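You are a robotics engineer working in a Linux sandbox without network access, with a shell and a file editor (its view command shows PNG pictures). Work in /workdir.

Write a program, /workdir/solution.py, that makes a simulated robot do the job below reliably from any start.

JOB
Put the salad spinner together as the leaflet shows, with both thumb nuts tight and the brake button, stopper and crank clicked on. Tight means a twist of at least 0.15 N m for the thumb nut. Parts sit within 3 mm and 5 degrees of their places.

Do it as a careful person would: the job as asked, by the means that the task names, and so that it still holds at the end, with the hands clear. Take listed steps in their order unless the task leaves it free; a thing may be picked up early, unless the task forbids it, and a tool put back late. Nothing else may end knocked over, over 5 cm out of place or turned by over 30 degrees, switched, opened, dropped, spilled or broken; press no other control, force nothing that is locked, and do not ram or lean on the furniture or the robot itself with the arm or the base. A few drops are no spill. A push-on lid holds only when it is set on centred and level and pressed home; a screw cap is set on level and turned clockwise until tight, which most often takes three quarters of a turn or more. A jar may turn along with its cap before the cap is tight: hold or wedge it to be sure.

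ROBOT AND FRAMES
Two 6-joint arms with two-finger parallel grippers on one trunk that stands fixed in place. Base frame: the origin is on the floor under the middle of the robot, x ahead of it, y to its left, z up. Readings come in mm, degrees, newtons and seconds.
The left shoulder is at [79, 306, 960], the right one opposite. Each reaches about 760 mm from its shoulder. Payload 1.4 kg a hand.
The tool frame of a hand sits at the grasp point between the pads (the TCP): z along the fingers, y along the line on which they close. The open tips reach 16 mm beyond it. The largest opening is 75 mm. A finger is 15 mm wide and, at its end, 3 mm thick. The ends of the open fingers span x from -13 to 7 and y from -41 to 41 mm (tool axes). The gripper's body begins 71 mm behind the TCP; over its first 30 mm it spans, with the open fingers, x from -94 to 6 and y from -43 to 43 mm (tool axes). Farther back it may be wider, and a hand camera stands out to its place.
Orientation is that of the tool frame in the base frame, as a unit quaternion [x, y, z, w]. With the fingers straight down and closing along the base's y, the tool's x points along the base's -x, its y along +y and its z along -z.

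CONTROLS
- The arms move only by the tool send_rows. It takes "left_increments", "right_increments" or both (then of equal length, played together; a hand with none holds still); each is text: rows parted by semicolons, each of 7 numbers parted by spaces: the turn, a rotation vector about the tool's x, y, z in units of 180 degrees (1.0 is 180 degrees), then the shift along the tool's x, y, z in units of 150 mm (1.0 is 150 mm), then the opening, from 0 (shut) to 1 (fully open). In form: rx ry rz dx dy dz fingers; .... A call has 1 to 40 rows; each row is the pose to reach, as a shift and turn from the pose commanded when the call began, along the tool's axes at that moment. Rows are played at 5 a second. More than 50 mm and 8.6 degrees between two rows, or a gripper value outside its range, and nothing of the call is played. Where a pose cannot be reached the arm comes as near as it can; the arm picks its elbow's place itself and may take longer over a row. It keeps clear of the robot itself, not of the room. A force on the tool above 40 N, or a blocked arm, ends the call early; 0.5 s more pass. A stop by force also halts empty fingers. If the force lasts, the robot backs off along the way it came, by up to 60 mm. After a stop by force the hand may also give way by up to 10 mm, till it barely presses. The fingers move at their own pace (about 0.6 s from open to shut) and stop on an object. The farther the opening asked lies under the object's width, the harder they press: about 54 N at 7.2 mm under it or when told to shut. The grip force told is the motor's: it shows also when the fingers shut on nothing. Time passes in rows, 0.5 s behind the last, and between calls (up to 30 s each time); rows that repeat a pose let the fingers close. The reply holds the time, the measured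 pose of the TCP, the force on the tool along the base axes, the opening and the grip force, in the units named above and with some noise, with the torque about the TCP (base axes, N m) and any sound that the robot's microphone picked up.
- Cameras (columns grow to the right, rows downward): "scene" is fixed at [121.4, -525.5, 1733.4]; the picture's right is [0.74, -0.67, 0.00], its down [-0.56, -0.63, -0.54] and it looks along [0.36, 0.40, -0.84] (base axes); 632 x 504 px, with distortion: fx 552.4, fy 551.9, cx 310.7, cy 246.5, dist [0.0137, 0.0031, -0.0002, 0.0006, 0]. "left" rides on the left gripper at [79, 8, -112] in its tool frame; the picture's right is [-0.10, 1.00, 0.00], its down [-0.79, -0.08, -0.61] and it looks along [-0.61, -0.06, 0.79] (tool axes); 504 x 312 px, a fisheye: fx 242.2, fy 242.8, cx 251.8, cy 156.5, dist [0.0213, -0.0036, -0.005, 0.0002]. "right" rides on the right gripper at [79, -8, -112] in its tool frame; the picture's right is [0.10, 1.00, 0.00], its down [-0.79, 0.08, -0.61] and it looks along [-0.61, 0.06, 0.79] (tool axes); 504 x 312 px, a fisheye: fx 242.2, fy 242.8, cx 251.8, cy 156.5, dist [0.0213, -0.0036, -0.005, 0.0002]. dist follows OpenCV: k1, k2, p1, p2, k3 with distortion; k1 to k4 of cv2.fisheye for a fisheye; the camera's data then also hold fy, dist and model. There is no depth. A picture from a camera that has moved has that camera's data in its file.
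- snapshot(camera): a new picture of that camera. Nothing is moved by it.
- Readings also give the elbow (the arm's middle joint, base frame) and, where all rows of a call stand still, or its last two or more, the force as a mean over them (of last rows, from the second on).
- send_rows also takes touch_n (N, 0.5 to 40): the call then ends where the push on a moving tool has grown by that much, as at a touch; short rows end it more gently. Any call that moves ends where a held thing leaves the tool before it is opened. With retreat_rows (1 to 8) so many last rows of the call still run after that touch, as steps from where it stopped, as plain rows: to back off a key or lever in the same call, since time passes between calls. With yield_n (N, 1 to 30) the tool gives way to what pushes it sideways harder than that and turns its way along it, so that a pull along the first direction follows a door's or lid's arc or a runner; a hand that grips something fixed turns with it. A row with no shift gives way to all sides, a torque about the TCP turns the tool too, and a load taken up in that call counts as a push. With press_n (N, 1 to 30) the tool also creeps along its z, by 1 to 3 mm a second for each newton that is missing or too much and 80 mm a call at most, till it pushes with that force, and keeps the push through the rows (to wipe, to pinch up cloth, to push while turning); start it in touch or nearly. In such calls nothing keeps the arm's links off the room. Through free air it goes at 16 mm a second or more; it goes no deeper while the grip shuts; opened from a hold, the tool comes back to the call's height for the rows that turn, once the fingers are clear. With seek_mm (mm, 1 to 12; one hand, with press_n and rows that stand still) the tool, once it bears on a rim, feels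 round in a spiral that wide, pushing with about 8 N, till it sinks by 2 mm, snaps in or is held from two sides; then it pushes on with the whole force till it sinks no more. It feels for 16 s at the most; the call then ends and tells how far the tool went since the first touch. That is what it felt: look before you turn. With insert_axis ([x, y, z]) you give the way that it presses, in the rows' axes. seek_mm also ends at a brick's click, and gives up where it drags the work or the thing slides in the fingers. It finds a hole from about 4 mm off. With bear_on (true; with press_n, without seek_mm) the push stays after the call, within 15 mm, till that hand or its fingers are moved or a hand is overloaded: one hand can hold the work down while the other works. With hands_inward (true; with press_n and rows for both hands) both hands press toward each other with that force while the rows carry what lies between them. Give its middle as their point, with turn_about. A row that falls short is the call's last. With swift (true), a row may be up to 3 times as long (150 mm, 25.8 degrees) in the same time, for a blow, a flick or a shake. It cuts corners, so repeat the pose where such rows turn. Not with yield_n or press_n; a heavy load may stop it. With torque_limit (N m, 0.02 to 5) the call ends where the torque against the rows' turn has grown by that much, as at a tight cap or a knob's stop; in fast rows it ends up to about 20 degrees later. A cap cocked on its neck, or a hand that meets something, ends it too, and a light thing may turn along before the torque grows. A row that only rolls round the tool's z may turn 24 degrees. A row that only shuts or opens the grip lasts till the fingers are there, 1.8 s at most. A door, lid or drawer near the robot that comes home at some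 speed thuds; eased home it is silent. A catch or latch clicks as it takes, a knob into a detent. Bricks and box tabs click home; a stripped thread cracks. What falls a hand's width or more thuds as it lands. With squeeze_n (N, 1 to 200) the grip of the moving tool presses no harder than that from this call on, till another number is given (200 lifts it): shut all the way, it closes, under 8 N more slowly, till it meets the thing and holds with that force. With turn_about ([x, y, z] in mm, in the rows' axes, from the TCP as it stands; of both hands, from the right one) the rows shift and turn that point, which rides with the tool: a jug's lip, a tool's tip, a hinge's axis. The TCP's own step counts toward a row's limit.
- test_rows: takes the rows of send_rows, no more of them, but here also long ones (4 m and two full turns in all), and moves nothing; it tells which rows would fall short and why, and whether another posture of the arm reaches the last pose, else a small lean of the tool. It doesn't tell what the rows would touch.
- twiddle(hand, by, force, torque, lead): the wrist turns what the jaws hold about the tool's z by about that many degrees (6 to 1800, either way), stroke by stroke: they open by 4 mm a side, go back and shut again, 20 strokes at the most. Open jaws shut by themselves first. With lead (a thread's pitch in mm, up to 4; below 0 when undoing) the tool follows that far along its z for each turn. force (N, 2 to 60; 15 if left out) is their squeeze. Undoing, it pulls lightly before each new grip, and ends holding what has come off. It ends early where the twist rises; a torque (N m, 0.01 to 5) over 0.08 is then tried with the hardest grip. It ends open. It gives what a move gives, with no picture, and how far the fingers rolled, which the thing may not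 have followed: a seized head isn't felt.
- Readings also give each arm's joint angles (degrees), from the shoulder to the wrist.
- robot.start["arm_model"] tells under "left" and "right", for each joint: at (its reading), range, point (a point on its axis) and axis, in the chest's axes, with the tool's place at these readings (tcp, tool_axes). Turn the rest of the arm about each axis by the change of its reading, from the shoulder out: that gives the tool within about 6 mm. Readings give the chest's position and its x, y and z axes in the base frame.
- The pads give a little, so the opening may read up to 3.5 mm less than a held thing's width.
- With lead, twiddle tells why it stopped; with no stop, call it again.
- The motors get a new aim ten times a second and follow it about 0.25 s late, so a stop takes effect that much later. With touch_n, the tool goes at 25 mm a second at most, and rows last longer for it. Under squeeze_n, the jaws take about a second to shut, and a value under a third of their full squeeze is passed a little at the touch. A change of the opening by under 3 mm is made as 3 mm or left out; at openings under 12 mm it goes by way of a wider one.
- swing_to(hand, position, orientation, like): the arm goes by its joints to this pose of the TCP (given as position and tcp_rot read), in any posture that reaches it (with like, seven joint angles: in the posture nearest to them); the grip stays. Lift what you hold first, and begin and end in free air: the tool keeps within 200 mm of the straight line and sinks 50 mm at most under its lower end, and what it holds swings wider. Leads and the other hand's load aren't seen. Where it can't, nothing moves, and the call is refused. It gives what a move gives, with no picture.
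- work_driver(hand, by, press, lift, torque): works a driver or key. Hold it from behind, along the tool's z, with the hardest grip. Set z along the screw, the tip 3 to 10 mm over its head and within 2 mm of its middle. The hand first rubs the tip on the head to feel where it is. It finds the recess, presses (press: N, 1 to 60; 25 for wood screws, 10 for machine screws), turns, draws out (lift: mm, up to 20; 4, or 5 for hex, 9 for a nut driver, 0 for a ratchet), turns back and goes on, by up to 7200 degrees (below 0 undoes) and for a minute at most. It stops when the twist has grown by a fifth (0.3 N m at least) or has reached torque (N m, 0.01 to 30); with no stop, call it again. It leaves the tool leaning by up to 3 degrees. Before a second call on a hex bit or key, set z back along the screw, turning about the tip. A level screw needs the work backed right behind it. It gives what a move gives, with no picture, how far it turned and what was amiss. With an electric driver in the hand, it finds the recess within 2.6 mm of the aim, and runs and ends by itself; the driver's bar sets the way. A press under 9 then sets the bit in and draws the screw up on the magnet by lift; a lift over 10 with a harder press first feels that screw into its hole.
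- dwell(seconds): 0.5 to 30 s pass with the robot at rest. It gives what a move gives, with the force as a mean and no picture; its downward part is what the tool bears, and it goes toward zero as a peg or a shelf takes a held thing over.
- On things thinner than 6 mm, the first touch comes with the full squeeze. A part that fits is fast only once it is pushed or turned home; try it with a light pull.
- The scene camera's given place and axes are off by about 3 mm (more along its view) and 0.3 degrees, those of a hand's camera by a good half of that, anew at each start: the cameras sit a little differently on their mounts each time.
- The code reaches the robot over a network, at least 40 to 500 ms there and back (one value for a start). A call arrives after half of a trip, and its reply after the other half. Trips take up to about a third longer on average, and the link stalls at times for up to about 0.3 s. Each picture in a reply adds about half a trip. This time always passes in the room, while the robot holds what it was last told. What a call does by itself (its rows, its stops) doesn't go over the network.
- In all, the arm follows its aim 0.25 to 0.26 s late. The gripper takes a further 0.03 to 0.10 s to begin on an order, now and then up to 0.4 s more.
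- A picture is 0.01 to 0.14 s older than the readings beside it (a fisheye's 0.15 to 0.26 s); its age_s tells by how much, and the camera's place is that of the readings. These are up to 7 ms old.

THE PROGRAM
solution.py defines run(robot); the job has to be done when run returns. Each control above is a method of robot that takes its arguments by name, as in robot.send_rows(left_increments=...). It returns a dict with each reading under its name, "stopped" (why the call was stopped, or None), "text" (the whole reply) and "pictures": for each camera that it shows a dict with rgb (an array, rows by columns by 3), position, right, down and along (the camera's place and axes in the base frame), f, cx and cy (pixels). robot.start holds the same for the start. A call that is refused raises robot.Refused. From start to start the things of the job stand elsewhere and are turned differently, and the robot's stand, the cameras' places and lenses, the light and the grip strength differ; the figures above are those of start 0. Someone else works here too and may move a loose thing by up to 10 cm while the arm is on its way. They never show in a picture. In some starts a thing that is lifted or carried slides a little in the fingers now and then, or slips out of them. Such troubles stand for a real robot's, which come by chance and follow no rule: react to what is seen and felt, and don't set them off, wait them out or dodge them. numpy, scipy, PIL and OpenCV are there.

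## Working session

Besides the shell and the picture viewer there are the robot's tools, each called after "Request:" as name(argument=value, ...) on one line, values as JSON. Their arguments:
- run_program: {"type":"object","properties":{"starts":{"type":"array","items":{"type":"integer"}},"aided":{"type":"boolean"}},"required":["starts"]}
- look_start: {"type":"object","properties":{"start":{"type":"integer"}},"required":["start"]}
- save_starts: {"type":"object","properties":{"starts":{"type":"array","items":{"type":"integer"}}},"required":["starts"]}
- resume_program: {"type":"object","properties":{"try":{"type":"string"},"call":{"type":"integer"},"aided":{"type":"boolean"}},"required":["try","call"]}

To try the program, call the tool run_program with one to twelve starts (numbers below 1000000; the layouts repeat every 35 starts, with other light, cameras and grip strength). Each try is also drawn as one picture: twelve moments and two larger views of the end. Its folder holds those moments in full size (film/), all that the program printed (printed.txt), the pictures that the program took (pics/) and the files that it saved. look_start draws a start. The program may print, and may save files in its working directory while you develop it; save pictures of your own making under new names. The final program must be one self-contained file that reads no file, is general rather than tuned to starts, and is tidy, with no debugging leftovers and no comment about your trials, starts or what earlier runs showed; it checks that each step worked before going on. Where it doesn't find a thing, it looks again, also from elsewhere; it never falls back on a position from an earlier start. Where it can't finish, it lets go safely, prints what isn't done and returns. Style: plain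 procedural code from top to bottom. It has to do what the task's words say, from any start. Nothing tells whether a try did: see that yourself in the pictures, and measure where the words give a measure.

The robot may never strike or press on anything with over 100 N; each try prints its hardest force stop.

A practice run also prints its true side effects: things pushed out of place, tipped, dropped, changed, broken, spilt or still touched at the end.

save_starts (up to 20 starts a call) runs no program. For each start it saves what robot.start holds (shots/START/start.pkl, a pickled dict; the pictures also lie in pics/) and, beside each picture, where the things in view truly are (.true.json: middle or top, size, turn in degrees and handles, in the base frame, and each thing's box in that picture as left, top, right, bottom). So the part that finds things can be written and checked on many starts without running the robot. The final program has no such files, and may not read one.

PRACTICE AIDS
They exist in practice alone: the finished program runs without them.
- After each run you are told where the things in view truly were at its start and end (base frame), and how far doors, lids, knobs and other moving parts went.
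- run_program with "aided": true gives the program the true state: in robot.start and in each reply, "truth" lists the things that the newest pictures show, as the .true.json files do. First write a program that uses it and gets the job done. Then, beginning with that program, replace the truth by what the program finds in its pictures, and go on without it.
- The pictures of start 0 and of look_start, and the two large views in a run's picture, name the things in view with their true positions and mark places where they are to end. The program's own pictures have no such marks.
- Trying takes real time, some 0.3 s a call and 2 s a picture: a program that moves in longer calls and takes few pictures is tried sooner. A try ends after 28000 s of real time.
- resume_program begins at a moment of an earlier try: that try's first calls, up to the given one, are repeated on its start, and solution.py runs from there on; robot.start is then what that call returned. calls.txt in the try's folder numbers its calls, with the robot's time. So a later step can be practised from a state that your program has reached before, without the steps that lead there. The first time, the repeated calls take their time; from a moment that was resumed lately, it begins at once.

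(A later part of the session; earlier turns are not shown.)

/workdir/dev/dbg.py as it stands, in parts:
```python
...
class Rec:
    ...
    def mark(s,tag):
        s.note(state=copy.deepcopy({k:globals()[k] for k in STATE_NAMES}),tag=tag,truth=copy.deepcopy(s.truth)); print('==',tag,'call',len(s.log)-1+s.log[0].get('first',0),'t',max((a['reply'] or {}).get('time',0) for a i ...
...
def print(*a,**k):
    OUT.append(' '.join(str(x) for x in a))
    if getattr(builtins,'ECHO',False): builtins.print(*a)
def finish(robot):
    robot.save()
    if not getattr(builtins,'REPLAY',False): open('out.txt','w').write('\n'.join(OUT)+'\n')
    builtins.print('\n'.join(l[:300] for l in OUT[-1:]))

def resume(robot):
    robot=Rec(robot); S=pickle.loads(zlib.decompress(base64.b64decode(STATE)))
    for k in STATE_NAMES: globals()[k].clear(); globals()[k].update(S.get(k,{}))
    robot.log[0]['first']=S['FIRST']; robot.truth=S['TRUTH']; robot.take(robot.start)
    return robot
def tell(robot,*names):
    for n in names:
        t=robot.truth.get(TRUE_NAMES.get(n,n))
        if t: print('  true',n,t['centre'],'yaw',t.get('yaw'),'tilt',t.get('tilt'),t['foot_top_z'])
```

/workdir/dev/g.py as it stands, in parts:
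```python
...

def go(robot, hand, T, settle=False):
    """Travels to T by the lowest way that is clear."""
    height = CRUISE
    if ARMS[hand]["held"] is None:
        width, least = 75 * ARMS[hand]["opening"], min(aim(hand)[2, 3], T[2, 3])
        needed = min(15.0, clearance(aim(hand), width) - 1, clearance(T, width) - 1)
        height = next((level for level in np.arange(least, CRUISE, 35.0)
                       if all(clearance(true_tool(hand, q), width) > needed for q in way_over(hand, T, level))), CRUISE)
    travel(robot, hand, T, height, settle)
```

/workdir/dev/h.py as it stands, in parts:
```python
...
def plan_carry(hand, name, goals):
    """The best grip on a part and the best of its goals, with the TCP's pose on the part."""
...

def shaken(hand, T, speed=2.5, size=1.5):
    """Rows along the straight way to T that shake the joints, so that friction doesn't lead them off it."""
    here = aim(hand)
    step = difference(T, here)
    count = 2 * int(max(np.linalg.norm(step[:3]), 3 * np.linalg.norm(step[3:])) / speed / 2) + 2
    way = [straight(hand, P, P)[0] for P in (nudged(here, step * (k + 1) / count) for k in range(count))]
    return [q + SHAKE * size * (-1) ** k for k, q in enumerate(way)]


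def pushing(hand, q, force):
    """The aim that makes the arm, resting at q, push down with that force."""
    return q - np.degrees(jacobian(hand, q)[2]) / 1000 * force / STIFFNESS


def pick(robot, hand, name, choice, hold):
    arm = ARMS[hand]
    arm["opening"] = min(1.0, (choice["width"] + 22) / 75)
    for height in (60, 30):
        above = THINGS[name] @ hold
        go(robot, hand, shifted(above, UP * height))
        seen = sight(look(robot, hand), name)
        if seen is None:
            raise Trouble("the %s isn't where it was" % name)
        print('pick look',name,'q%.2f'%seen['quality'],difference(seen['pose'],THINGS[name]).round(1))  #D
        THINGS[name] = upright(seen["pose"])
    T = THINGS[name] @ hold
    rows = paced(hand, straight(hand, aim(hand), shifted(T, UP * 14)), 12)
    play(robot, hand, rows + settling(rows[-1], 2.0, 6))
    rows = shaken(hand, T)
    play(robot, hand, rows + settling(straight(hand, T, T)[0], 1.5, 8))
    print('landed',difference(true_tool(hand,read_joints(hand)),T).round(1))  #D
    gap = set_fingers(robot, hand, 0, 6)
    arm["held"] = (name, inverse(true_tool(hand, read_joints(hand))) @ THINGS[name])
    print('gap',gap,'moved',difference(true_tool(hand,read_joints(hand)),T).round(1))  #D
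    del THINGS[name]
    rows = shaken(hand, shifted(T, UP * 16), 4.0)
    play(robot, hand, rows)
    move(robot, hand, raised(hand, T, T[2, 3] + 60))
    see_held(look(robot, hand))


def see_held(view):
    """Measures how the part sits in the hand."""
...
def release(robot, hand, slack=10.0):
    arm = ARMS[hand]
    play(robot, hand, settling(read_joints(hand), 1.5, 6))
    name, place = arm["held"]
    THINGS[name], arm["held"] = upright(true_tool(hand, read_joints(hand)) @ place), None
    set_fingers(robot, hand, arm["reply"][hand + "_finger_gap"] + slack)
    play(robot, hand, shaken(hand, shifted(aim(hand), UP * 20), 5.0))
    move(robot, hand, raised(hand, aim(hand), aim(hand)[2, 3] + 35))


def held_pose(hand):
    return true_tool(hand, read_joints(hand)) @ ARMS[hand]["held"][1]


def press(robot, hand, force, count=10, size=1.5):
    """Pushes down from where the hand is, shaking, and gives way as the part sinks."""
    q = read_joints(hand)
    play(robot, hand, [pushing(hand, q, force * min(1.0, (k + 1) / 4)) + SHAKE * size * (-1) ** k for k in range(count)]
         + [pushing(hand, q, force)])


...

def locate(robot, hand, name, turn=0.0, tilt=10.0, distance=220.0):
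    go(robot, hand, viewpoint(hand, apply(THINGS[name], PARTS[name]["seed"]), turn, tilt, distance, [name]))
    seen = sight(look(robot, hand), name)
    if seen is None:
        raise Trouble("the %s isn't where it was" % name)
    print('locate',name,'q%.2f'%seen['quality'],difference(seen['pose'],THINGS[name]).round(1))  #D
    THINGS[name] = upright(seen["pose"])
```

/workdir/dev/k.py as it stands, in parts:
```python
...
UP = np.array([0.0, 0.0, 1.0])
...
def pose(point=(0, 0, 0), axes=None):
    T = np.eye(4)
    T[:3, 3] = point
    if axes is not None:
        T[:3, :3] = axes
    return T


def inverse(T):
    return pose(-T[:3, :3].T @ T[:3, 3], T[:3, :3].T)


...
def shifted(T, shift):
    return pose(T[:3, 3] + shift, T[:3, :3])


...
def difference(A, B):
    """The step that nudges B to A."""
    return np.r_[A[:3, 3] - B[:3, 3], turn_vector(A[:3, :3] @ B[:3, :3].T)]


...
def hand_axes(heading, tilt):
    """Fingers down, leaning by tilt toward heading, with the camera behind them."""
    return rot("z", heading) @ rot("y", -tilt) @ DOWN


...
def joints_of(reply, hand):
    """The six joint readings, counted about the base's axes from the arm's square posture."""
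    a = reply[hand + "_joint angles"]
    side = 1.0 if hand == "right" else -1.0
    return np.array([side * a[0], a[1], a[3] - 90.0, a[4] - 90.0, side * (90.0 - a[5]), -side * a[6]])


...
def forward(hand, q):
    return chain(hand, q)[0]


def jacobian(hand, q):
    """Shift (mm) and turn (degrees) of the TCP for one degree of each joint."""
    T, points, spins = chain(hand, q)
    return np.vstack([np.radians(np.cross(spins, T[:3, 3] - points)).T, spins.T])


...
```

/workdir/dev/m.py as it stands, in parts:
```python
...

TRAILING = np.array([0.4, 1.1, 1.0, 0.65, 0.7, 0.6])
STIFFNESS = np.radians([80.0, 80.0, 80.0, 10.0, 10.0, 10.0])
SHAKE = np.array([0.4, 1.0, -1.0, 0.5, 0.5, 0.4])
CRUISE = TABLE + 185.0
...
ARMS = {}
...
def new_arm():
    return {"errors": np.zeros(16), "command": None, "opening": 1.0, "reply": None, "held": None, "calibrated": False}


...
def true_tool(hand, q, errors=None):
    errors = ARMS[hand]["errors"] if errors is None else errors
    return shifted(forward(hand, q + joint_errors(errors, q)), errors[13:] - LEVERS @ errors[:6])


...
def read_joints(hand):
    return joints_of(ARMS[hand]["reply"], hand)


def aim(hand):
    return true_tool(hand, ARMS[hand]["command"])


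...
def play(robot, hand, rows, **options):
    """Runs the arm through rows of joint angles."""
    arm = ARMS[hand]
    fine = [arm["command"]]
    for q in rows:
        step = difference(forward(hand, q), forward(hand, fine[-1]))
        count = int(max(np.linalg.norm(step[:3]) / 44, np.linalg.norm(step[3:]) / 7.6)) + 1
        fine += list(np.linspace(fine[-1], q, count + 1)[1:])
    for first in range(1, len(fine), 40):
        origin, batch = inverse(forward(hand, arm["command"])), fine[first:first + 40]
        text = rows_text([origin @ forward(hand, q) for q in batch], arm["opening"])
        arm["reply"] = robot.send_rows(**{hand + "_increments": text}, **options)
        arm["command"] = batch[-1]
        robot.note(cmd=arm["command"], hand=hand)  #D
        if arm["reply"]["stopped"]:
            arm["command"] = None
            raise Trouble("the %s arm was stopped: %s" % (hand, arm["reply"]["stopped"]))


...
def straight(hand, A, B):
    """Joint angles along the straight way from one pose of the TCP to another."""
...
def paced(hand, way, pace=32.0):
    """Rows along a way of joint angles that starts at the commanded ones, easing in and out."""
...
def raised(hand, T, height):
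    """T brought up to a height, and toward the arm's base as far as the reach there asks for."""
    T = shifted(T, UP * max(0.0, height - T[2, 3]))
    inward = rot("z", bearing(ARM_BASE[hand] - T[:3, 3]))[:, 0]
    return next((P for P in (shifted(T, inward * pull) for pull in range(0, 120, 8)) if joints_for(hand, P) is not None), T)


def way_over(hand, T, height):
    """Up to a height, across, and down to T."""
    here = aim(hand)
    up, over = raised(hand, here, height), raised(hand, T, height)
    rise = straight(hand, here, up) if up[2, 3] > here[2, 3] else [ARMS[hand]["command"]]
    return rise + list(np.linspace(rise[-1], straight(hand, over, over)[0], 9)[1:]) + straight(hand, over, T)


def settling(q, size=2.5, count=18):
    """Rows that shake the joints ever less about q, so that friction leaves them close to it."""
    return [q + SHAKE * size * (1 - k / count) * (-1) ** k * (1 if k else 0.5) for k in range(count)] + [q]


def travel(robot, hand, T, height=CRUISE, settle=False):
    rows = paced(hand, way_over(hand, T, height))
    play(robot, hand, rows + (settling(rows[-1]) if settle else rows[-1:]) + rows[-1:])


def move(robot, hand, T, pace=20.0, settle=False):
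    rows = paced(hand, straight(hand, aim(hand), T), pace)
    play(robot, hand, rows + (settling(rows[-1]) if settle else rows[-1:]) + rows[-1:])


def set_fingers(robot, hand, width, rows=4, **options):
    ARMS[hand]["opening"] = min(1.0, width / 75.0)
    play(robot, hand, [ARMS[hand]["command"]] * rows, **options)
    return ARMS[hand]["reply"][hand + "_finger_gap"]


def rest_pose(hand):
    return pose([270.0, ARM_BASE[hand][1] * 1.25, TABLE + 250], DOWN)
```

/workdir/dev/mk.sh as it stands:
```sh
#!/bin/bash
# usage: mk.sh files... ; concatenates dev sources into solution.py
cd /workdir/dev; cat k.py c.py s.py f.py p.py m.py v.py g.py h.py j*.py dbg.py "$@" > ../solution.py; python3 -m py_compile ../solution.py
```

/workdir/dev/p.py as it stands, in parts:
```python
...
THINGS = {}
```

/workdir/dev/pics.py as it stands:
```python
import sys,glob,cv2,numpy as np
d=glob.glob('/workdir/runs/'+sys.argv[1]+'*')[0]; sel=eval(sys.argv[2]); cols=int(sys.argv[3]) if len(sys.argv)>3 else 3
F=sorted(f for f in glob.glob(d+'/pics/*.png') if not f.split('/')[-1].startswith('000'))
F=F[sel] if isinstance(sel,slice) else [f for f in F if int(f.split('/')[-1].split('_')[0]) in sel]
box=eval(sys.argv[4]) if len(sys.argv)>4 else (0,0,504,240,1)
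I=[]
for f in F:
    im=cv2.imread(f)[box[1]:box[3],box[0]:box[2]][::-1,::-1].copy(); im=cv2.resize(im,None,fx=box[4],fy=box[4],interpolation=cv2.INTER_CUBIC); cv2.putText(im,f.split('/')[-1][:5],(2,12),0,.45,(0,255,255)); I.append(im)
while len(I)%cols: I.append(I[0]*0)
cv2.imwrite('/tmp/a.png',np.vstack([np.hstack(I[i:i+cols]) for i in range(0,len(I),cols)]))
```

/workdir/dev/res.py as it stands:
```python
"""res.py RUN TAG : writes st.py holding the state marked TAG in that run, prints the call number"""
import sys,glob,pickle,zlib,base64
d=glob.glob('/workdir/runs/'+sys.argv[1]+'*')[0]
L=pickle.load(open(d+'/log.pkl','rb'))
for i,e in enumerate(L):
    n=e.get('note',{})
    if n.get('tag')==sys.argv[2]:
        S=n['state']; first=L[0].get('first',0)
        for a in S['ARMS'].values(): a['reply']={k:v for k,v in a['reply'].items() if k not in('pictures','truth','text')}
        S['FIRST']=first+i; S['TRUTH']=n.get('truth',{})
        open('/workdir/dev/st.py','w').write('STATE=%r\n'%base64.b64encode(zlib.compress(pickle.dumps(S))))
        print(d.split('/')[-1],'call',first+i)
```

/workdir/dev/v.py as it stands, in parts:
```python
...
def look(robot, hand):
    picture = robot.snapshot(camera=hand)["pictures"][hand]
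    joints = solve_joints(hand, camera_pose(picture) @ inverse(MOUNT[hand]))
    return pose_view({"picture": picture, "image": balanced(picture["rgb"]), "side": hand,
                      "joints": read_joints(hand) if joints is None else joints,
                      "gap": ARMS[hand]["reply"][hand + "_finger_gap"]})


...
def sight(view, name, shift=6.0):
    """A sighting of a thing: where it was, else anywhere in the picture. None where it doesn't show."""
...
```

View /tmp/a.png

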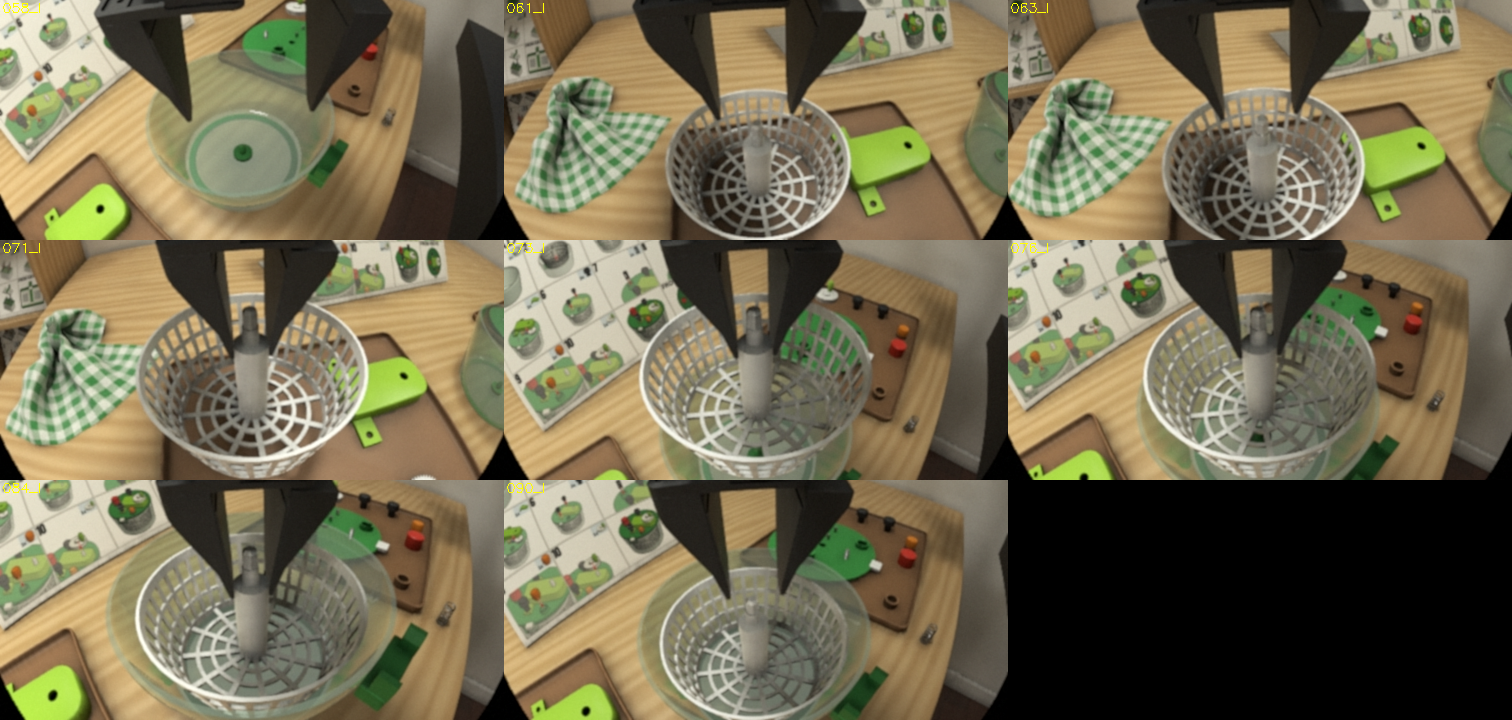

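```bash
cd /workdir/dev; cat > t17.py <<'E'
from sol import *
for d in sorted(glob.glob('/workdir/runs/011_*'))+glob.glob('/workdir/runs/012_*'):
    L=pickle.load(open(d+'/log.pkl','rb')); R={'left':[],'right':[]}
    for e in L:
        n=e.get('note',{})
        if 'cmd' in n: R[n['hand']].append(joints_of(e['reply'],n['hand'])-n['cmd'])
    for h in R:
        a=np.array(R[h]); print(d[-8:],h[0],'max',np.percentile(a,90,0).round(2),'min',np.percentile(a,10,0).round(2))
E
python3 t17.py
cat > r2.py <<'E'
def run(robot):
    robot = resume(robot)
    try:
        hand='left'
        for P in (pose([400,150,860],hand_axes(-20,8)),pose([430,-60,900],hand_axes(-40,16))):
            travel(robot,hand,P); q=ARMS[hand]['command']; J=jacobian(hand,q)[:3]
            for period in (1,2):
              for size in ((1.5,2,2.5,3,3.5) if period==1 else (1,1.3,1.6)):
                out=[]
                for sign in (1,-1):
                    play(robot,hand,[q+SHAKE*size*sign*(-1)**(k//period)*(1 if 0<k<8*period else .5) for k in range(8*period+1)]+[q,q]); out.append(read_joints(hand)-q)
                print(period,size,'mid',((out[0]+out[1])/2).round(2),'half',((out[0]-out[1])/2).round(2),'xyz',(J@(out[0]+out[1])/2).round(1),(J@(out[0]-out[1])/2).round(1))
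            for size in (2,2.5,3):
                for k in range(2):
                    move(robot,hand,shifted(P,UP*20)); T=P
                    rows=shaken(hand,T,2.5,size); play(robot,hand,rows+settling(q,size,6)); print('down',size,(read_joints(hand)-q).round(2),(J@(read_joints(hand)-q)).round(1))
    except Exception:
        print(traceback.format_exc()[-700:])
    finish(robot)
E
./mk.sh st.py r2.py
```

```text
1_start0 l max [0.45 1.07 1.81 1.01 0.72 0.68] min [-0.26 -1.55 -1.07 -1.32 -0.65 -0.68]
1_start0 r max [0.44 1.84 1.19 0.78 0.51 0.76] min [-0.4  -1.28 -0.76 -0.75 -0.46 -0.85]
_start10 l max [0.4  1.58 1.22 0.63 0.6  0.83] min [-0.44 -1.47 -0.69 -0.83 -0.73 -0.74]
_start10 r max [0.39 1.66 0.9  0.65 0.71 0.88] min [-0.44 -1.32 -0.42 -0.78 -0.75 -0.83]
_start18 l max [0.29 1.54 1.05 0.98 0.68 0.59] min [-0.36 -1.26 -0.83 -0.6  -0.68 -0.61]
_start18 r max [0.34 1.22 1.01 0.75 0.6  0.7 ] min [-0.2  -1.24 -0.66 -0.58 -0.72 -0.51]
_start26 l max [0.43 1.63 1.11 0.68 0.59 0.49] min [-0.4  -1.08 -0.74 -0.67 -0.7  -0.68]
_start26 r max [0.45 1.26 1.34 1.08 0.62 0.61] min [-0.2  -1.54 -0.93 -0.65 -0.59 -0.58]
_start31 l max [0.28 1.77 1.36 0.61 0.53 0.64] min [-0.37 -1.37 -0.82 -0.48 -0.48 -0.63]
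_start31 r max [0.37 1.91 1.49 1.13 0.79 0.62] min [-0.45 -1.62 -1.03 -0.99 -0.74 -0.45]
1_start6 l max [0.36 1.79 1.44 0.86 0.53 0.61] min [-0.35 -1.46 -0.9  -0.69 -0.69 -0.56]
1_start6 r max [0.4  1.5  1.11 0.93 0.79 0.66] min [-0.38 -1.41 -0.6  -0.7  -0.77 -0.67]
_start33 l max [0.24 1.46 1.29 0.61 0.49 0.63] min [-0.35 -1.39 -0.72 -0.71 -0.53 -0.65]
_start33 r max [0.32 1.26 1.15 0.91 0.63 0.54] min [-0.22 -1.22 -0.87 -0.6  -0.68 -0.76]
```

Request:
resume_program(try="012_start33", call=44)

```text
start 33: the program ran to its end; ended at 225 s after 46 calls; force stops 0; side effects: none; picture: runs/014_start33/film.png
truly, at the start (base frame, mm): spinner bowl middle [386.0, -59.0, 790.0], turned -95.0 degrees; spinner basket middle [460.0, 267.0, 792.0], turned -91.0 degrees; spinner lid middle [449.0, -284.0, 758.0], turned -85.0 degrees; yellow pinion middle [335.0, 304.0, 755.0], turned -91.0 degrees; blue idler gear middle [334.0, 234.0, 755.0], turned -91.0 degrees; white drive gear middle [332.0, 149.0, 766.0], turned -91.0 degrees; gear cover middle [458.0, 125.0, 753.0], turned -91.0 degrees; brake spring middle [257.0, -209.0, 753.0], turned -109.0 degrees; thumb nut middle [445.0, -431.0, 758.0], turned -85.0 degrees; thumb nut middle [387.0, -435.0, 758.0], turned -85.0 degrees; crank wheel middle [518.0, -424.0, 761.0], turned -85.0 degrees; brake button middle [325.0, -345.0, 754.0], turned -85.0 degrees; rinse stopper middle [330.0, -402.0, 754.0], turned -85.0 degrees; second spinner tray middle [425.0, -332.0, 747.0], turned -85.0 degrees; first spinner tray middle [413.0, 208.0, 748.0], turned -91.0 degrees
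truly, at the end (base frame, mm): spinner bowl middle [386.0, -59.0, 790.0], turned -95.0 degrees; spinner basket middle [460.0, 267.0, 792.0], turned -91.0 degrees; spinner lid middle [449.0, -284.0, 758.0], turned -85.0 degrees; yellow pinion middle [335.0, 304.0, 755.0], turned -91.0 degrees; blue idler gear middle [334.0, 234.0, 755.0], turned -91.0 degrees; white drive gear middle [332.0, 149.0, 766.0], turned -91.0 degrees; gear cover middle [458.0, 125.0, 753.0], turned -91.0 degrees; brake spring middle [257.0, -209.0, 753.0], turned -109.0 degrees; thumb nut middle [445.0, -431.0, 758.0], turned -85.0 degrees; thumb nut middle [387.0, -435.0, 758.0], turned -85.0 degrees; crank wheel middle [518.0, -424.0, 761.0], turned -85.0 degrees; brake button middle [325.0, -345.0, 754.0], turned -85.0 degrees; rinse stopper middle [330.0, -402.0, 754.0], turned -85.0 degrees; second spinner tray middle [425.0, -332.0, 747.0], turned -85.0 degrees; first spinner tray middle [413.0, 208.0, 748.0], turned -91.0 degrees; salad spinner leaflet middle [742.0, -30.0, 873.0], turned -83.0 degrees
Traceback (most recent call last):
  File "solution.py", line 1142, in run
    move(robot,hand,shifted(P,UP*20)); T=P
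    ~~~~^^^^^^^^^^^^^^^^^^^^^^^^^^^^^
  File "solution.py", line 565, in move
    rows = paced(hand, straight(hand, aim(hand), T), pace)
                       ~~~~~~~~^^^^^^^^^^^^^^
```

```bash
cd /workdir/dev; cat ../runs/014_start33/out.txt
```

```text
1 1.5 mid [-0.06 -0.61  0.24 -0.01 -0.03 -0.18] half [-0.05  0.    0.    0.05  0.    0.  ] xyz [-0.4 -0.2  2.8] [-0.3 -0.2  0. ]
1 2 mid [-0.01 -0.46  0.24 -0.11  0.02 -0.13] half [ 0.   -0.05  0.    0.05 -0.05 -0.05] xyz [-0.   0.1  1.9] [-0.2 -0.   0.3]
1 2.5 mid [ 0.04 -0.11  0.29 -0.16 -0.03 -0.08] half [-0.05 -0.2   0.25 -0.1   0.    0.  ] xyz [-0.6  0.5 -0.5] [-0.7 -0.   0.2]
1 3 mid [ 0.04  0.14  0.14 -0.01 -0.03 -0.08] half [-0.05 -0.15  0.2  -0.15  0.    0.  ] xyz [-0.8  0.6 -1.4] [-0.4 -0.2  0.1]
1 3.5 mid [-0.01  0.19  0.44 -0.26 -0.08 -0.03] half [ 0.   -0.2   0.    0.   -0.15 -0.05] xyz [-1.7  0.4 -2.9] [ 0.2 -0.5  1.2]
2 1 mid [ 0.04  0.39  0.44 -0.26  0.02  0.02] half [0.05 0.   0.   0.   0.05 0.  ] xyz [-1.8  1.1 -4.2] [0.2 0.4 0. ]
2 1.3 mid [-0.06  0.34  0.19 -0.11  0.07  0.02] half [-0.05  0.05  0.25 -0.05  0.1   0.  ] xyz [-1.2  0.3 -2.8] [-1.2  0.5 -1.3]
2 1.6 mid [-0.01  0.29  0.19  0.04  0.07  0.02] half [-0.1   0.    0.55 -0.2   0.    0.  ] xyz [-1.5  0.8 -2.5] [-2.4  0.3 -2.2]
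down 2 [ 0.19 -0.21  0.14  0.34 -0.03  0.02] [-1.2  1.8  0.9]
down 2 [ 0.09 -0.31  0.44  0.14 -0.03  0.02] [-2.1  1.5  0.3]
down 2.5 [-0.01 -0.41  0.24  0.44 -0.03  0.02] [-2.4  0.9  1.7]
down 2.5 [-0.01 -0.41  0.34  0.04 -0.03 -0.08] [-1.3  0.5  1.2]
down 3 [-0.11 -0.21  0.54 -0.06 -0.03  0.02] [-2.6  0.2 -0.8]
down 3 [-0.11 -0.31  0.64  0.04 -0.13 -0.08] [-3.4  0.4 -0.5]
1 1.5 mid [-0.02 -0.95  0.57 -0.11 -0.31 -0.25] half [ 0.    0.   -0.2   0.15 -0.05 -0.1 ] xyz [-0.9 -0.3  5.7] [-0.  -0.1  0.9]
1 2 mid [-0.02 -0.35 -0.93  0.39 -0.26 -0.15] half [ 0.   -0.2   0.4  -0.15  0.    0.  ] xyz [ 0.7 -1.8  7.2] [-0.3  0.3 -0.1]
1 2.5 mid [-0.02 -0.35 -0.23  0.24 -0.11 -0.05] half [ 0.   -0.2   0.2  -0.1  -0.05  0.  ] xyz [-0.2 -0.4  4.1] [-0.1 -0.1  0.8]
1 3 mid [-0.02 -0.2   0.42  0.04 -0.01 -0.  ] half [ 0.    0.05  0.15  0.   -0.05 -0.05] xyz [-1.1  0.8 -0.2] [-0.5  0.3 -1.1]
1 3.5 mid [-0.02  0.15  0.27 -0.21 -0.01 -0.1 ] half [-0.1   0.2  -0.6   0.15 -0.15 -0.05] xyz [-0.2  0.  -2.4] [-0.1 -1.7  1. ]
2 1 mid [-0.02  0.05  0.42 -0.16 -0.06 -0.05] half [ 0.   -0.1  -0.25  0.1   0.    0.  ] xyz [-0.7  0.3 -2.3] [ 0.3 -0.3  2. ]
2 1.3 mid [ 0.08  0.35 -0.13  0.09 -0.16 -0.05] half [ 0.    0.    0.   -0.15  0.    0.  ] xyz [ 0.   0.5 -2.4] [ 0.5 -0.4  0.1]
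2 1.6 mid [ 0.13  0.2   0.27 -0.21 -0.01 -0.15] half [-0.05  0.25 -0.4   0.25 -0.05  0.  ] xyz [ 0.8  1.1 -2.9] [-0.4 -0.4 -0.4]
Traceback (most recent call last):
  File "solution.py", line 1142, in run
    move(robot,hand,shifted(P,UP*20)); T=P
    ~~~~^^^^^^^^^^^^^^^^^^^^^^^^^^^^^
  File "solution.py", line 565, in move
    rows = paced(hand, straight(hand, aim(hand), T), pace)
                       ~~~~~~~~^^^^^^^^^^^^^^^^^^^^
  File "solution.py", line 525, in straight
    raise Trouble("the %s arm can't reach its aim" % hand)
<run_path>.Trouble: the left arm can't reach its aim
```

```bash
cd /workdir/dev; python3 - <<'E'
s=open('m.py').read()
s=s.replace('''    return joints_of(ARMS[hand]["reply"], hand)
''','''    """The joint readings, refined by the finer reading of the TCP's position."""
    reply = ARMS[hand]["reply"]
    q = joints_of(reply, hand)
    levers = jacobian(hand, q)[:3]
    return q + levers.T @ np.linalg.solve(levers @ levers.T + 10 * np.eye(3), reply[hand + "_position"] - forward(hand, q)[:3, 3])
''')
s=s.replace("/ 44, np.linalg.norm(step[3:]) / 7.6","/ 49, np.linalg.norm(step[3:]) / 8.4")
open('m.py','w').write(s)
E
cat > r2.py <<'E'
def run(robot):
    robot = resume(robot); rng=np.random.default_rng(0)
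    try:
      for hand,P in (('left',pose([400,-20,860],hand_axes(-40,12))),('right',pose([420,-200,880],hand_axes(20,8)))):
        travel(robot,hand,P); q=ARMS[hand]['command']; J=jacobian(hand,q)[:3]
        def dec(S,a,b,n,per=1): return [q+np.array(S)*(a+(b-a)*k/n)*(-1)**(k//per)*(1 if k else .5) for k in range(n)]+[q,q]
        for tag,rows in (('old',dec(SHAKE,2.5,0,18)),('A',dec([.35,1.45,-1,.7,.6,-.6],3,1.3,16)),('B',dec([.35,1.45,-1.2,.6,.6,-.6],3,1.3,30)),('C',dec([.35,1.45,1,-.7,.6,-.6],1.6,0.7,24,2)),('wrist',dec([0,0,0,.75,.65,.65],3,1,12))):
            E=[]
            for k in range(7):
                off=rng.choice([-1,1],6)*TRAILING*2*(np.r_[0,0,0,1,1,1] if tag=='wrist' else 1)
                play(robot,hand,[q+off]*3+rows); E.append(read_joints(hand)-q)
            E=np.array(E); print(hand[0],tag,'mean',E.mean(0).round(2),'sd',E.std(0).round(2),'xyz',(E@J.T).mean(0).round(1),(E@J.T).std(0).round(1))
        travel(robot,hand,rest_pose(hand))
    except Exception:
        print(traceback.format_exc()[-700:])
    finish(robot)
E
./mk.sh st.py r2.py
```

```text
(no output)
```

Request:
resume_program(try="012_start33", call=44)

```text
start 33: the program ran to its end; ended at 486 s after 74 calls; force stops 0; side effects: none; picture: runs/015_start33/film.png
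truly, at the start (base frame, mm): spinner bowl middle [386.0, -59.0, 790.0], turned -95.0 degrees; spinner basket middle [460.0, 267.0, 792.0], turned -91.0 degrees; spinner lid middle [449.0, -284.0, 758.0], turned -85.0 degrees; yellow pinion middle [335.0, 304.0, 755.0], turned -91.0 degrees; blue idler gear middle [334.0, 234.0, 755.0], turned -91.0 degrees; white drive gear middle [332.0, 149.0, 766.0], turned -91.0 degrees; gear cover middle [458.0, 125.0, 753.0], turned -91.0 degrees; brake spring middle [257.0, -209.0, 753.0], turned -109.0 degrees; thumb nut middle [445.0, -431.0, 758.0], turned -85.0 degrees; thumb nut middle [387.0, -435.0, 758.0], turned -85.0 degrees; crank wheel middle [518.0, -424.0, 761.0], turned -85.0 degrees; brake button middle [325.0, -345.0, 754.0], turned -85.0 degrees; rinse stopper middle [330.0, -402.0, 754.0], turned -85.0 degrees; second spinner tray middle [425.0, -332.0, 747.0], turned -85.0 degrees; first spinner tray middle [413.0, 208.0, 748.0], turned -91.0 degrees
truly, at the end (base frame, mm): spinner bowl middle [385.0, -59.0, 790.0], turned -96.0 degrees; spinner basket middle [460.0, 267.0, 792.0], turned -91.0 degrees; spinner lid middle [449.0, -284.0, 758.0], turned -85.0 degrees; yellow pinion middle [335.0, 304.0, 755.0], turned -91.0 degrees; blue idler gear middle [334.0, 234.0, 755.0], turned -91.0 degrees; white drive gear middle [332.0, 149.0, 766.0], turned -91.0 degrees; gear cover middle [458.0, 125.0, 753.0], turned -91.0 degrees; brake spring middle [257.0, -209.0, 753.0], turned -109.0 degrees; thumb nut middle [445.0, -431.0, 758.0], turned -85.0 degrees; thumb nut middle [387.0, -435.0, 758.0], turned -85.0 degrees; crank wheel middle [518.0, -424.0, 761.0], turned -85.0 degrees; brake button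 middle [325.0, -345.0, 754.0], turned -85.0 degrees; rinse stopper middle [330.0, -402.0, 754.0], turned -85.0 degrees; second spinner tray middle [425.0, -332.0, 747.0], turned -85.0 degrees; first spinner tray middle [413.0, 208.0, 748.0], turned -91.0 degrees; green napkin middle [571.0, 508.0, 757.0], its own corners [[652.0, 569.0, 741.0], [596.0, 468.0, 741.0], [578.0, 362.0, 741.0], [459.0, 589.0, 741.0]], 40% lying open
r wrist mean [ 0.01  0.05  0.03  0.03  0.07 -0.03] sd [0.05 0.01 0.04 0.1  0.05 0.07] xyz [-0.5  0.2 -0.4] [0.3 0.4 0.2]
```

```bash
cd /workdir/dev; cat ../runs/015_start33/out.txt
```

```text
l old mean [ 0.01  0.07  0.27 -0.03 -0.06 -0.03] sd [0.1  0.58 0.12 0.13 0.19 0.19] xyz [-1.   0.8 -1.7] [0.5 1.3 4.6]
l A mean [ 0.02  0.22  0.06  0.06 -0.06 -0.02] sd [0.06 0.16 0.23 0.13 0.05 0.09] xyz [-0.7  0.6 -2. ] [0.7 0.5 1.7]
l B mean [ 0.06  0.05  0.46 -0.16 -0.08 -0.06] sd [0.05 0.12 0.28 0.12 0.05 0.05] xyz [-1.   1.3 -2.4] [0.8 0.7 1.4]
l C mean [0.02 0.23 0.21 0.03 0.07 0.01] sd [0.02 0.05 0.11 0.07 0.05 0.05] xyz [-0.9  1.3 -2.7] [0.3 0.2 0.6]
l wrist mean [ 0.02  0.18  0.07  0.01  0.01 -0.01] sd [0.02 0.02 0.04 0.17 0.05 0.05] xyz [-0.4  0.6 -1.7] [0.5 0.5 0.2]
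r old mean [-0.01  0.09  0.21 -0.01 -0.08 -0.02] sd [0.07 0.5  0.21 0.18 0.23 0.24] xyz [-1.1 -0.6 -1.4] [0.8 0.8 3. ]
r A mean [-0.02  0.19  0.17 -0.02 -0.02 -0.06] sd [0.08 0.1  0.1  0.09 0.13 0.05] xyz [-1.1 -0.5 -1.9] [0.5 0.4 0.8]
r B mean [-0.02  0.19  0.28 -0.04 -0.03 -0.05] sd [0.04 0.08 0.06 0.06 0.05 0.1 ] xyz [-1.5 -0.6 -2.4] [0.3 0.3 0.4]
r C mean [0.02 0.11 0.13 0.04 0.01 0.06] sd [0.05 0.08 0.12 0.08 0.04 0.1 ] xyz [-1.  -0.2 -1.2] [0.4 0.5 0.9]
r wrist mean [ 0.01  0.05  0.03  0.03  0.07 -0.03] sd [0.05 0.01 0.04 0.1  0.05 0.07] xyz [-0.5  0.2 -0.4] [0.3 0.4 0.2]
```

```bash
cd /workdir/dev; python3 - <<'E'
s=open('m.py').read()
s=s.replace("TRAILING = np.array([0.4, 1.1, 1.0, 0.65, 0.7, 0.6])","FRICTION = np.array([0.35, 1.45, 1.0, 0.7, 0.6, 0.6])")
s=s.replace("SHAKE = np.array([0.4, 1.0, -1.0, 0.5, 0.5, 0.4])","SHAKE, WRIST = FRICTION * [1, 1, 1, -1, 1, -1], np.array([0, 0, 0, 1, 1, 1])")
s=s.replace('"calibrated": False}','"calibrated": False,\n            "sag": np.array([0, 0.17, 0.17, 0, 0, 0])}')
a=s.index("def settling"); b=s.index("def set_fingers")
s=s[:a]+'''def leading(hand, rows):
    """The rows with each joint led by its friction, so that the arm doesn't trail them."""
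    steps = np.diff([ARMS[hand]["command"]] + rows, axis=0)
    lead, led = np.zeros(6), []
    for q, step in zip(rows, steps):
        lead = np.clip(lead + 4 * step, -0.85 * FRICTION, 0.85 * FRICTION)
        led.append(q + lead)
    return led + led[-1:] + rows[-1:]


def settling(q, joints=1, size=1.6, count=12):
    """Rows that shake the joints ever less about q, so that friction leaves them close to it."""
    sizes = np.linspace(size, 0.7, count) * (-1) ** np.arange(count)
    return [q + SHAKE * joints * sizes[0] / 2] + [q + SHAKE * joints * size for size in np.repeat(sizes, 2)[1:]] + [q]


def travel(robot, hand, T, height=CRUISE):
    play(robot, hand, leading(hand, paced(hand, way_over(hand, T, height))))


def move(robot, hand, T, pace=20.0):
    play(robot, hand, leading(hand, paced(hand, straight(hand, aim(hand), T), pace)))


def arrive(robot, hand, goal, tolerance=1.3):
    """Settles the arm on joint angles that it is near to."""
    arm = ARMS[hand]
    for _ in range(3):
        play(robot, hand, settling(goal - arm["sag"], size=1.5, count=10))
        miss = read_joints(hand) - goal
        arm["sag"] = arm["sag"] + miss * [0.3, 0.6, 0.6, 0.3, 0.3, 0.3]
        print('  arrive',(jacobian(hand, goal)[:3] @ miss).round(1))  #D
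        if np.linalg.norm(jacobian(hand, goal)[:3] @ miss * [1, 1, 0.7]) < tolerance:
            break


'''+s[b:]
open('m.py','w').write(s)
s=open('g.py').read()
s=s.replace("def go(robot, hand, T, settle=False):","def go(robot, hand, T):").replace("height, settle)","height)")
open('g.py','w').write(s)
s=open('h.py').read()
a=s.index("def shaken"); b=s.index("def pushing")
s=s[:a]+s[b:]
a=s.index("    rows = paced(hand, straight(hand, aim(hand), shifted(T, UP * 14)), 12)"); b=s.index("    gap = set_fingers(robot, hand, 0, 6)")
s=s[:a]+'''    move(robot, hand, T, 8.0)
    print('landed',difference(true_tool(hand,read_joints(hand)),T).round(1))  #D
    arrive(robot, hand, straight(hand, T, T)[0])
'''+s[b:]
s=s.replace('''    rows = shaken(hand, shifted(T, UP * 16), 4.0)
    play(robot, hand, rows)
    move(robot, hand, raised(hand, T, T[2, 3] + 60))
''','''    move(robot, hand, raised(hand, T, T[2, 3] + 50), 8.0)
''')
s=s.replace('''    play(robot, hand, settling(read_joints(hand), 1.5, 6))
''','''    play(robot, hand, [read_joints(hand) - arm["sag"]] * 3)
''')
s=s.replace('''    play(robot, hand, shaken(hand, shifted(aim(hand), UP * 20), 5.0))
    move(robot, hand, raised(hand, aim(hand), aim(hand)[2, 3] + 35))
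''','''    move(robot, hand, raised(hand, aim(hand), aim(hand)[2, 3] + 45), 10.0)
''')
a=s.index("def press("); b=s.index("def locate")
s=s[:a]+'''def press(robot, hand, force, count=6, size=1.2):
    """Pushes down from where the hand is, shaking, so that friction holds nothing back."""
    q = read_joints(hand) - ARMS[hand]["sag"]
    shakes = np.repeat(size * (-1) ** np.arange(count), 2)
    play(robot, hand, [pushing(hand, q, force * min(1.0, (k + 1) / 4)) + SHAKE * shake * [1, 0.4, 0.4, 1, 1, 1]
                       for k, shake in enumerate(shakes)] + [pushing(hand, q, force)] * 2)


def line_up(robot, hand, goal, height=7.0):
    """Brings the held part to where a turn of the shoulder alone lowers it on to goal; returns that turn."""
    arm = ARMS[hand]
    T = goal @ inverse(arm["held"][1])
    q = straight(hand, T, T)[0]
    q[1] += height / jacobian(hand, q)[2, 1]
    move(robot, hand, true_tool(hand, q), 12.0)
    arrive(robot, hand, q, 2.5)
    for attempt in range(6):
        now = read_joints(hand)
        here = true_tool(hand, now) @ arm["held"][1]
        levers = np.column_stack([difference(true_tool(hand, now + 0.01 * unit) @ arm["held"][1], here) / 0.01 for unit in np.eye(6)])
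        miss = difference(goal, here)
        step = np.linalg.solve(levers[np.ix_([0, 1, 2, 5], [1, 3, 4, 5])], miss[[0, 1, 2, 5]])
        off = miss[:2] - levers[:2, 1] * miss[2] / levers[2, 1]
        print('  off',off.round(2),miss[2:].round(1))  #D
        if np.linalg.norm(off) < 0.3 + 0.05 * attempt or attempt == 5:
            return miss[2] / levers[2, 1]
        play(robot, hand, settling(np.r_[arm["command"][:3], now[3:] + step[1:]], WRIST, 1.4, 8))


def lower(robot, hand, goal, entry):
    turn = line_up(robot, hand, shifted(goal, UP * entry))
    q = np.r_[ARMS[hand]["command"][:1], read_joints(hand)[1], ARMS[hand]["command"][2:]]
    play(robot, hand, [q + [0, lead, 0, 0, 0, 0] for lead in np.linspace(1.0, turn + FRICTION[1] + 0.6, 10)])
    print('lowered',difference(held_pose(hand),goal).round(1),ARMS[hand]['reply'][hand+'_force'])  #D


'''+s[b:]
open('h.py','w').write(s)
s=open('dbg.py').read()
s=s.replace("    robot.log[0]['first']","    for h in ARMS: ARMS[h]={**new_arm(),**ARMS[h]}\n    robot.log[0]['first']")
open('dbg.py','w').write(s)
E
cat > r2.py <<'E'
def run(robot):
    robot = resume(robot)
    try:
        hand='right'
        locate(robot,hand,'bowl',0,5,240)
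        choice,hold,goal=plan_carry(hand,'lid',[shifted(THINGS['bowl'],UP*94)])
        pick(robot,hand,'lid',choice,hold); tell(robot,'lid'); robot.mark('lid held')
        go(robot,hand,shifted(goal@inverse(ARMS[hand]['held'][1]),UP*60))
        v=look(robot,hand); see_held(v); s=sight(v,'bowl'); print('bowl',s and (s['quality'],difference(s['pose'],THINGS['bowl']).round(1))); tell(robot,'lid')
        move(robot,hand,shifted(goal@inverse(ARMS[hand]['held'][1]),UP*30))
        v=look(robot,hand); see_held(v); s=sight(v,'bowl'); print('bowl',s and (s['quality'],difference(s['pose'],THINGS['bowl']).round(1))); tell(robot,'lid','bowl')
        lower(robot,hand,goal,16)
        look(robot,hand); tell(robot,'lid','bowl','basket')
        for k in range(4):
            press(robot,hand,5); print('pressed',difference(held_pose(hand),goal).round(1),ARMS[hand]['reply'][hand+'_force'])
        look(robot,hand); tell(robot,'lid','bowl','basket')
        release(robot,hand)
        v=look(robot,hand); tell(robot,'lid','bowl','basket'); s=sight(v,'lid'); print(s and (s['quality'],difference(s['pose'],goal).round(1)))
        travel(robot,hand,rest_pose(hand))
        robot.mark('lid')
    except Exception:
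        print(traceback.format_exc()[-700:])
    finish(robot)
E
python3 res.py 013 basket; ./mk.sh st.py r2.py
```

```text
013_start33 call 72
```

Request:
resume_program(try="013_start33", call=72, aided=true)

```text
start 33: the program ran to its end; ended at 134 s after 0 calls; force stops 0; side effects: none; picture: runs/016_start33/film.png
truly, at the start (base frame, mm): spinner bowl middle [386.0, -59.0, 790.0], turned -95.0 degrees; spinner basket middle [460.0, 267.0, 792.0], turned -91.0 degrees; spinner lid middle [449.0, -284.0, 758.0], turned -85.0 degrees; yellow pinion middle [335.0, 304.0, 755.0], turned -91.0 degrees; blue idler gear middle [334.0, 234.0, 755.0], turned -91.0 degrees; white drive gear middle [332.0, 149.0, 766.0], turned -91.0 degrees; gear cover middle [458.0, 125.0, 753.0], turned -91.0 degrees; brake spring middle [257.0, -209.0, 753.0], turned -109.0 degrees; thumb nut middle [445.0, -431.0, 758.0], turned -85.0 degrees; thumb nut middle [387.0, -435.0, 758.0], turned -85.0 degrees; crank wheel middle [518.0, -424.0, 761.0], turned -85.0 degrees; brake button middle [325.0, -345.0, 754.0], turned -85.0 degrees; rinse stopper middle [330.0, -402.0, 754.0], turned -85.0 degrees; second spinner tray middle [425.0, -332.0, 747.0], turned -85.0 degrees; first spinner tray middle [413.0, 208.0, 748.0], turned -91.0 degrees
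truly, at the end (base frame, mm): spinner bowl middle [386.0, -59.0, 790.0], turned -95.0 degrees; spinner basket middle [391.0, -60.0, 798.0], turned -127.0 degrees; spinner lid middle [449.0, -284.0, 758.0], turned -85.0 degrees; yellow pinion middle [335.0, 304.0, 755.0], turned -91.0 degrees; blue idler gear middle [334.0, 234.0, 755.0], turned -91.0 degrees; white drive gear middle [332.0, 149.0, 766.0], turned -91.0 degrees; gear cover middle [458.0, 125.0, 753.0], turned -91.0 degrees; brake spring middle [257.0, -209.0, 753.0], turned -109.0 degrees; thumb nut middle [445.0, -431.0, 758.0], turned -85.0 degrees; thumb nut middle [387.0, -435.0, 758.0], turned -85.0 degrees; crank wheel middle [518.0, -424.0, 761.0], turned -85.0 degrees; brake button middle [325.0, -345.0, 754.0], turned -85.0 degrees; rinse stopper middle [330.0, -402.0, 754.0], turned -85.0 degrees; second spinner tray middle [425.0, -332.0, 747.0], turned -85.0 degrees; first spinner tray middle [413.0, 208.0, 748.0], turned -91.0 degrees; green napkin middle [571.0, 508.0, 757.0], its own corners [[652.0, 569.0, 741.0], [596.0, 468.0, 741.0], [578.0, 362.0, 741.0], [459.0, 589.0, 741.0]], 40% lying open
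Traceback (most recent call last):
  File "solution.py", line 1164, in run
    locate(robot,hand,'bowl',0,5,240)
    ~~~~~~^^^^^^^^^^^^^^^^^^^^^^^^^^^
  File "solution.py", line 1034, in locate
    go(robot, hand, viewpoint(hand, apply(THINGS[name], PARTS[name]["seed"]), turn, tilt, distance, [name]
```

```bash
cd /workdir/dev; cat ../runs/016_start33/out.txt; python3 pics.py 016 "slice(0,9)" 3
```

```text
Traceback (most recent call last):
  File "solution.py", line 1164, in run
    locate(robot,hand,'bowl',0,5,240)
    ~~~~~~^^^^^^^^^^^^^^^^^^^^^^^^^^^
  File "solution.py", line 1034, in locate
    go(robot, hand, viewpoint(hand, apply(THINGS[name], PARTS[name]["seed"]), turn, tilt, distance, [name]))
                    ~~~~~~~~~^^^^^^^^^^^^^^^^^^^^^^^^^^^^^^^^^^^^^^^^^^^^^^^^^^^^^^^^^^^^^^^^^^^^^^^^^^^^^^
  File "solution.py", line 868, in viewpoint
    raise Trouble("the %s hand finds no place to look from" % hand)
<run_path>.Trouble: the right hand finds no place to look from
Traceback (most recent call last):
  File "/workdir/dev/pics.py", line 10, in <module>
    cv2.imwrite('/tmp/a.png',np.vstack([np.hstack(I[i:i+cols]) for i in range(0,len(I),cols)]))
                             ~~~~~~~~~^^^^^^^^^^^^^^^^^^^^^^^^^^^^^^^^^^^^^^^^^^^^^^^^^^^^^^^^
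ValueError: need at least one array to concatenate
```

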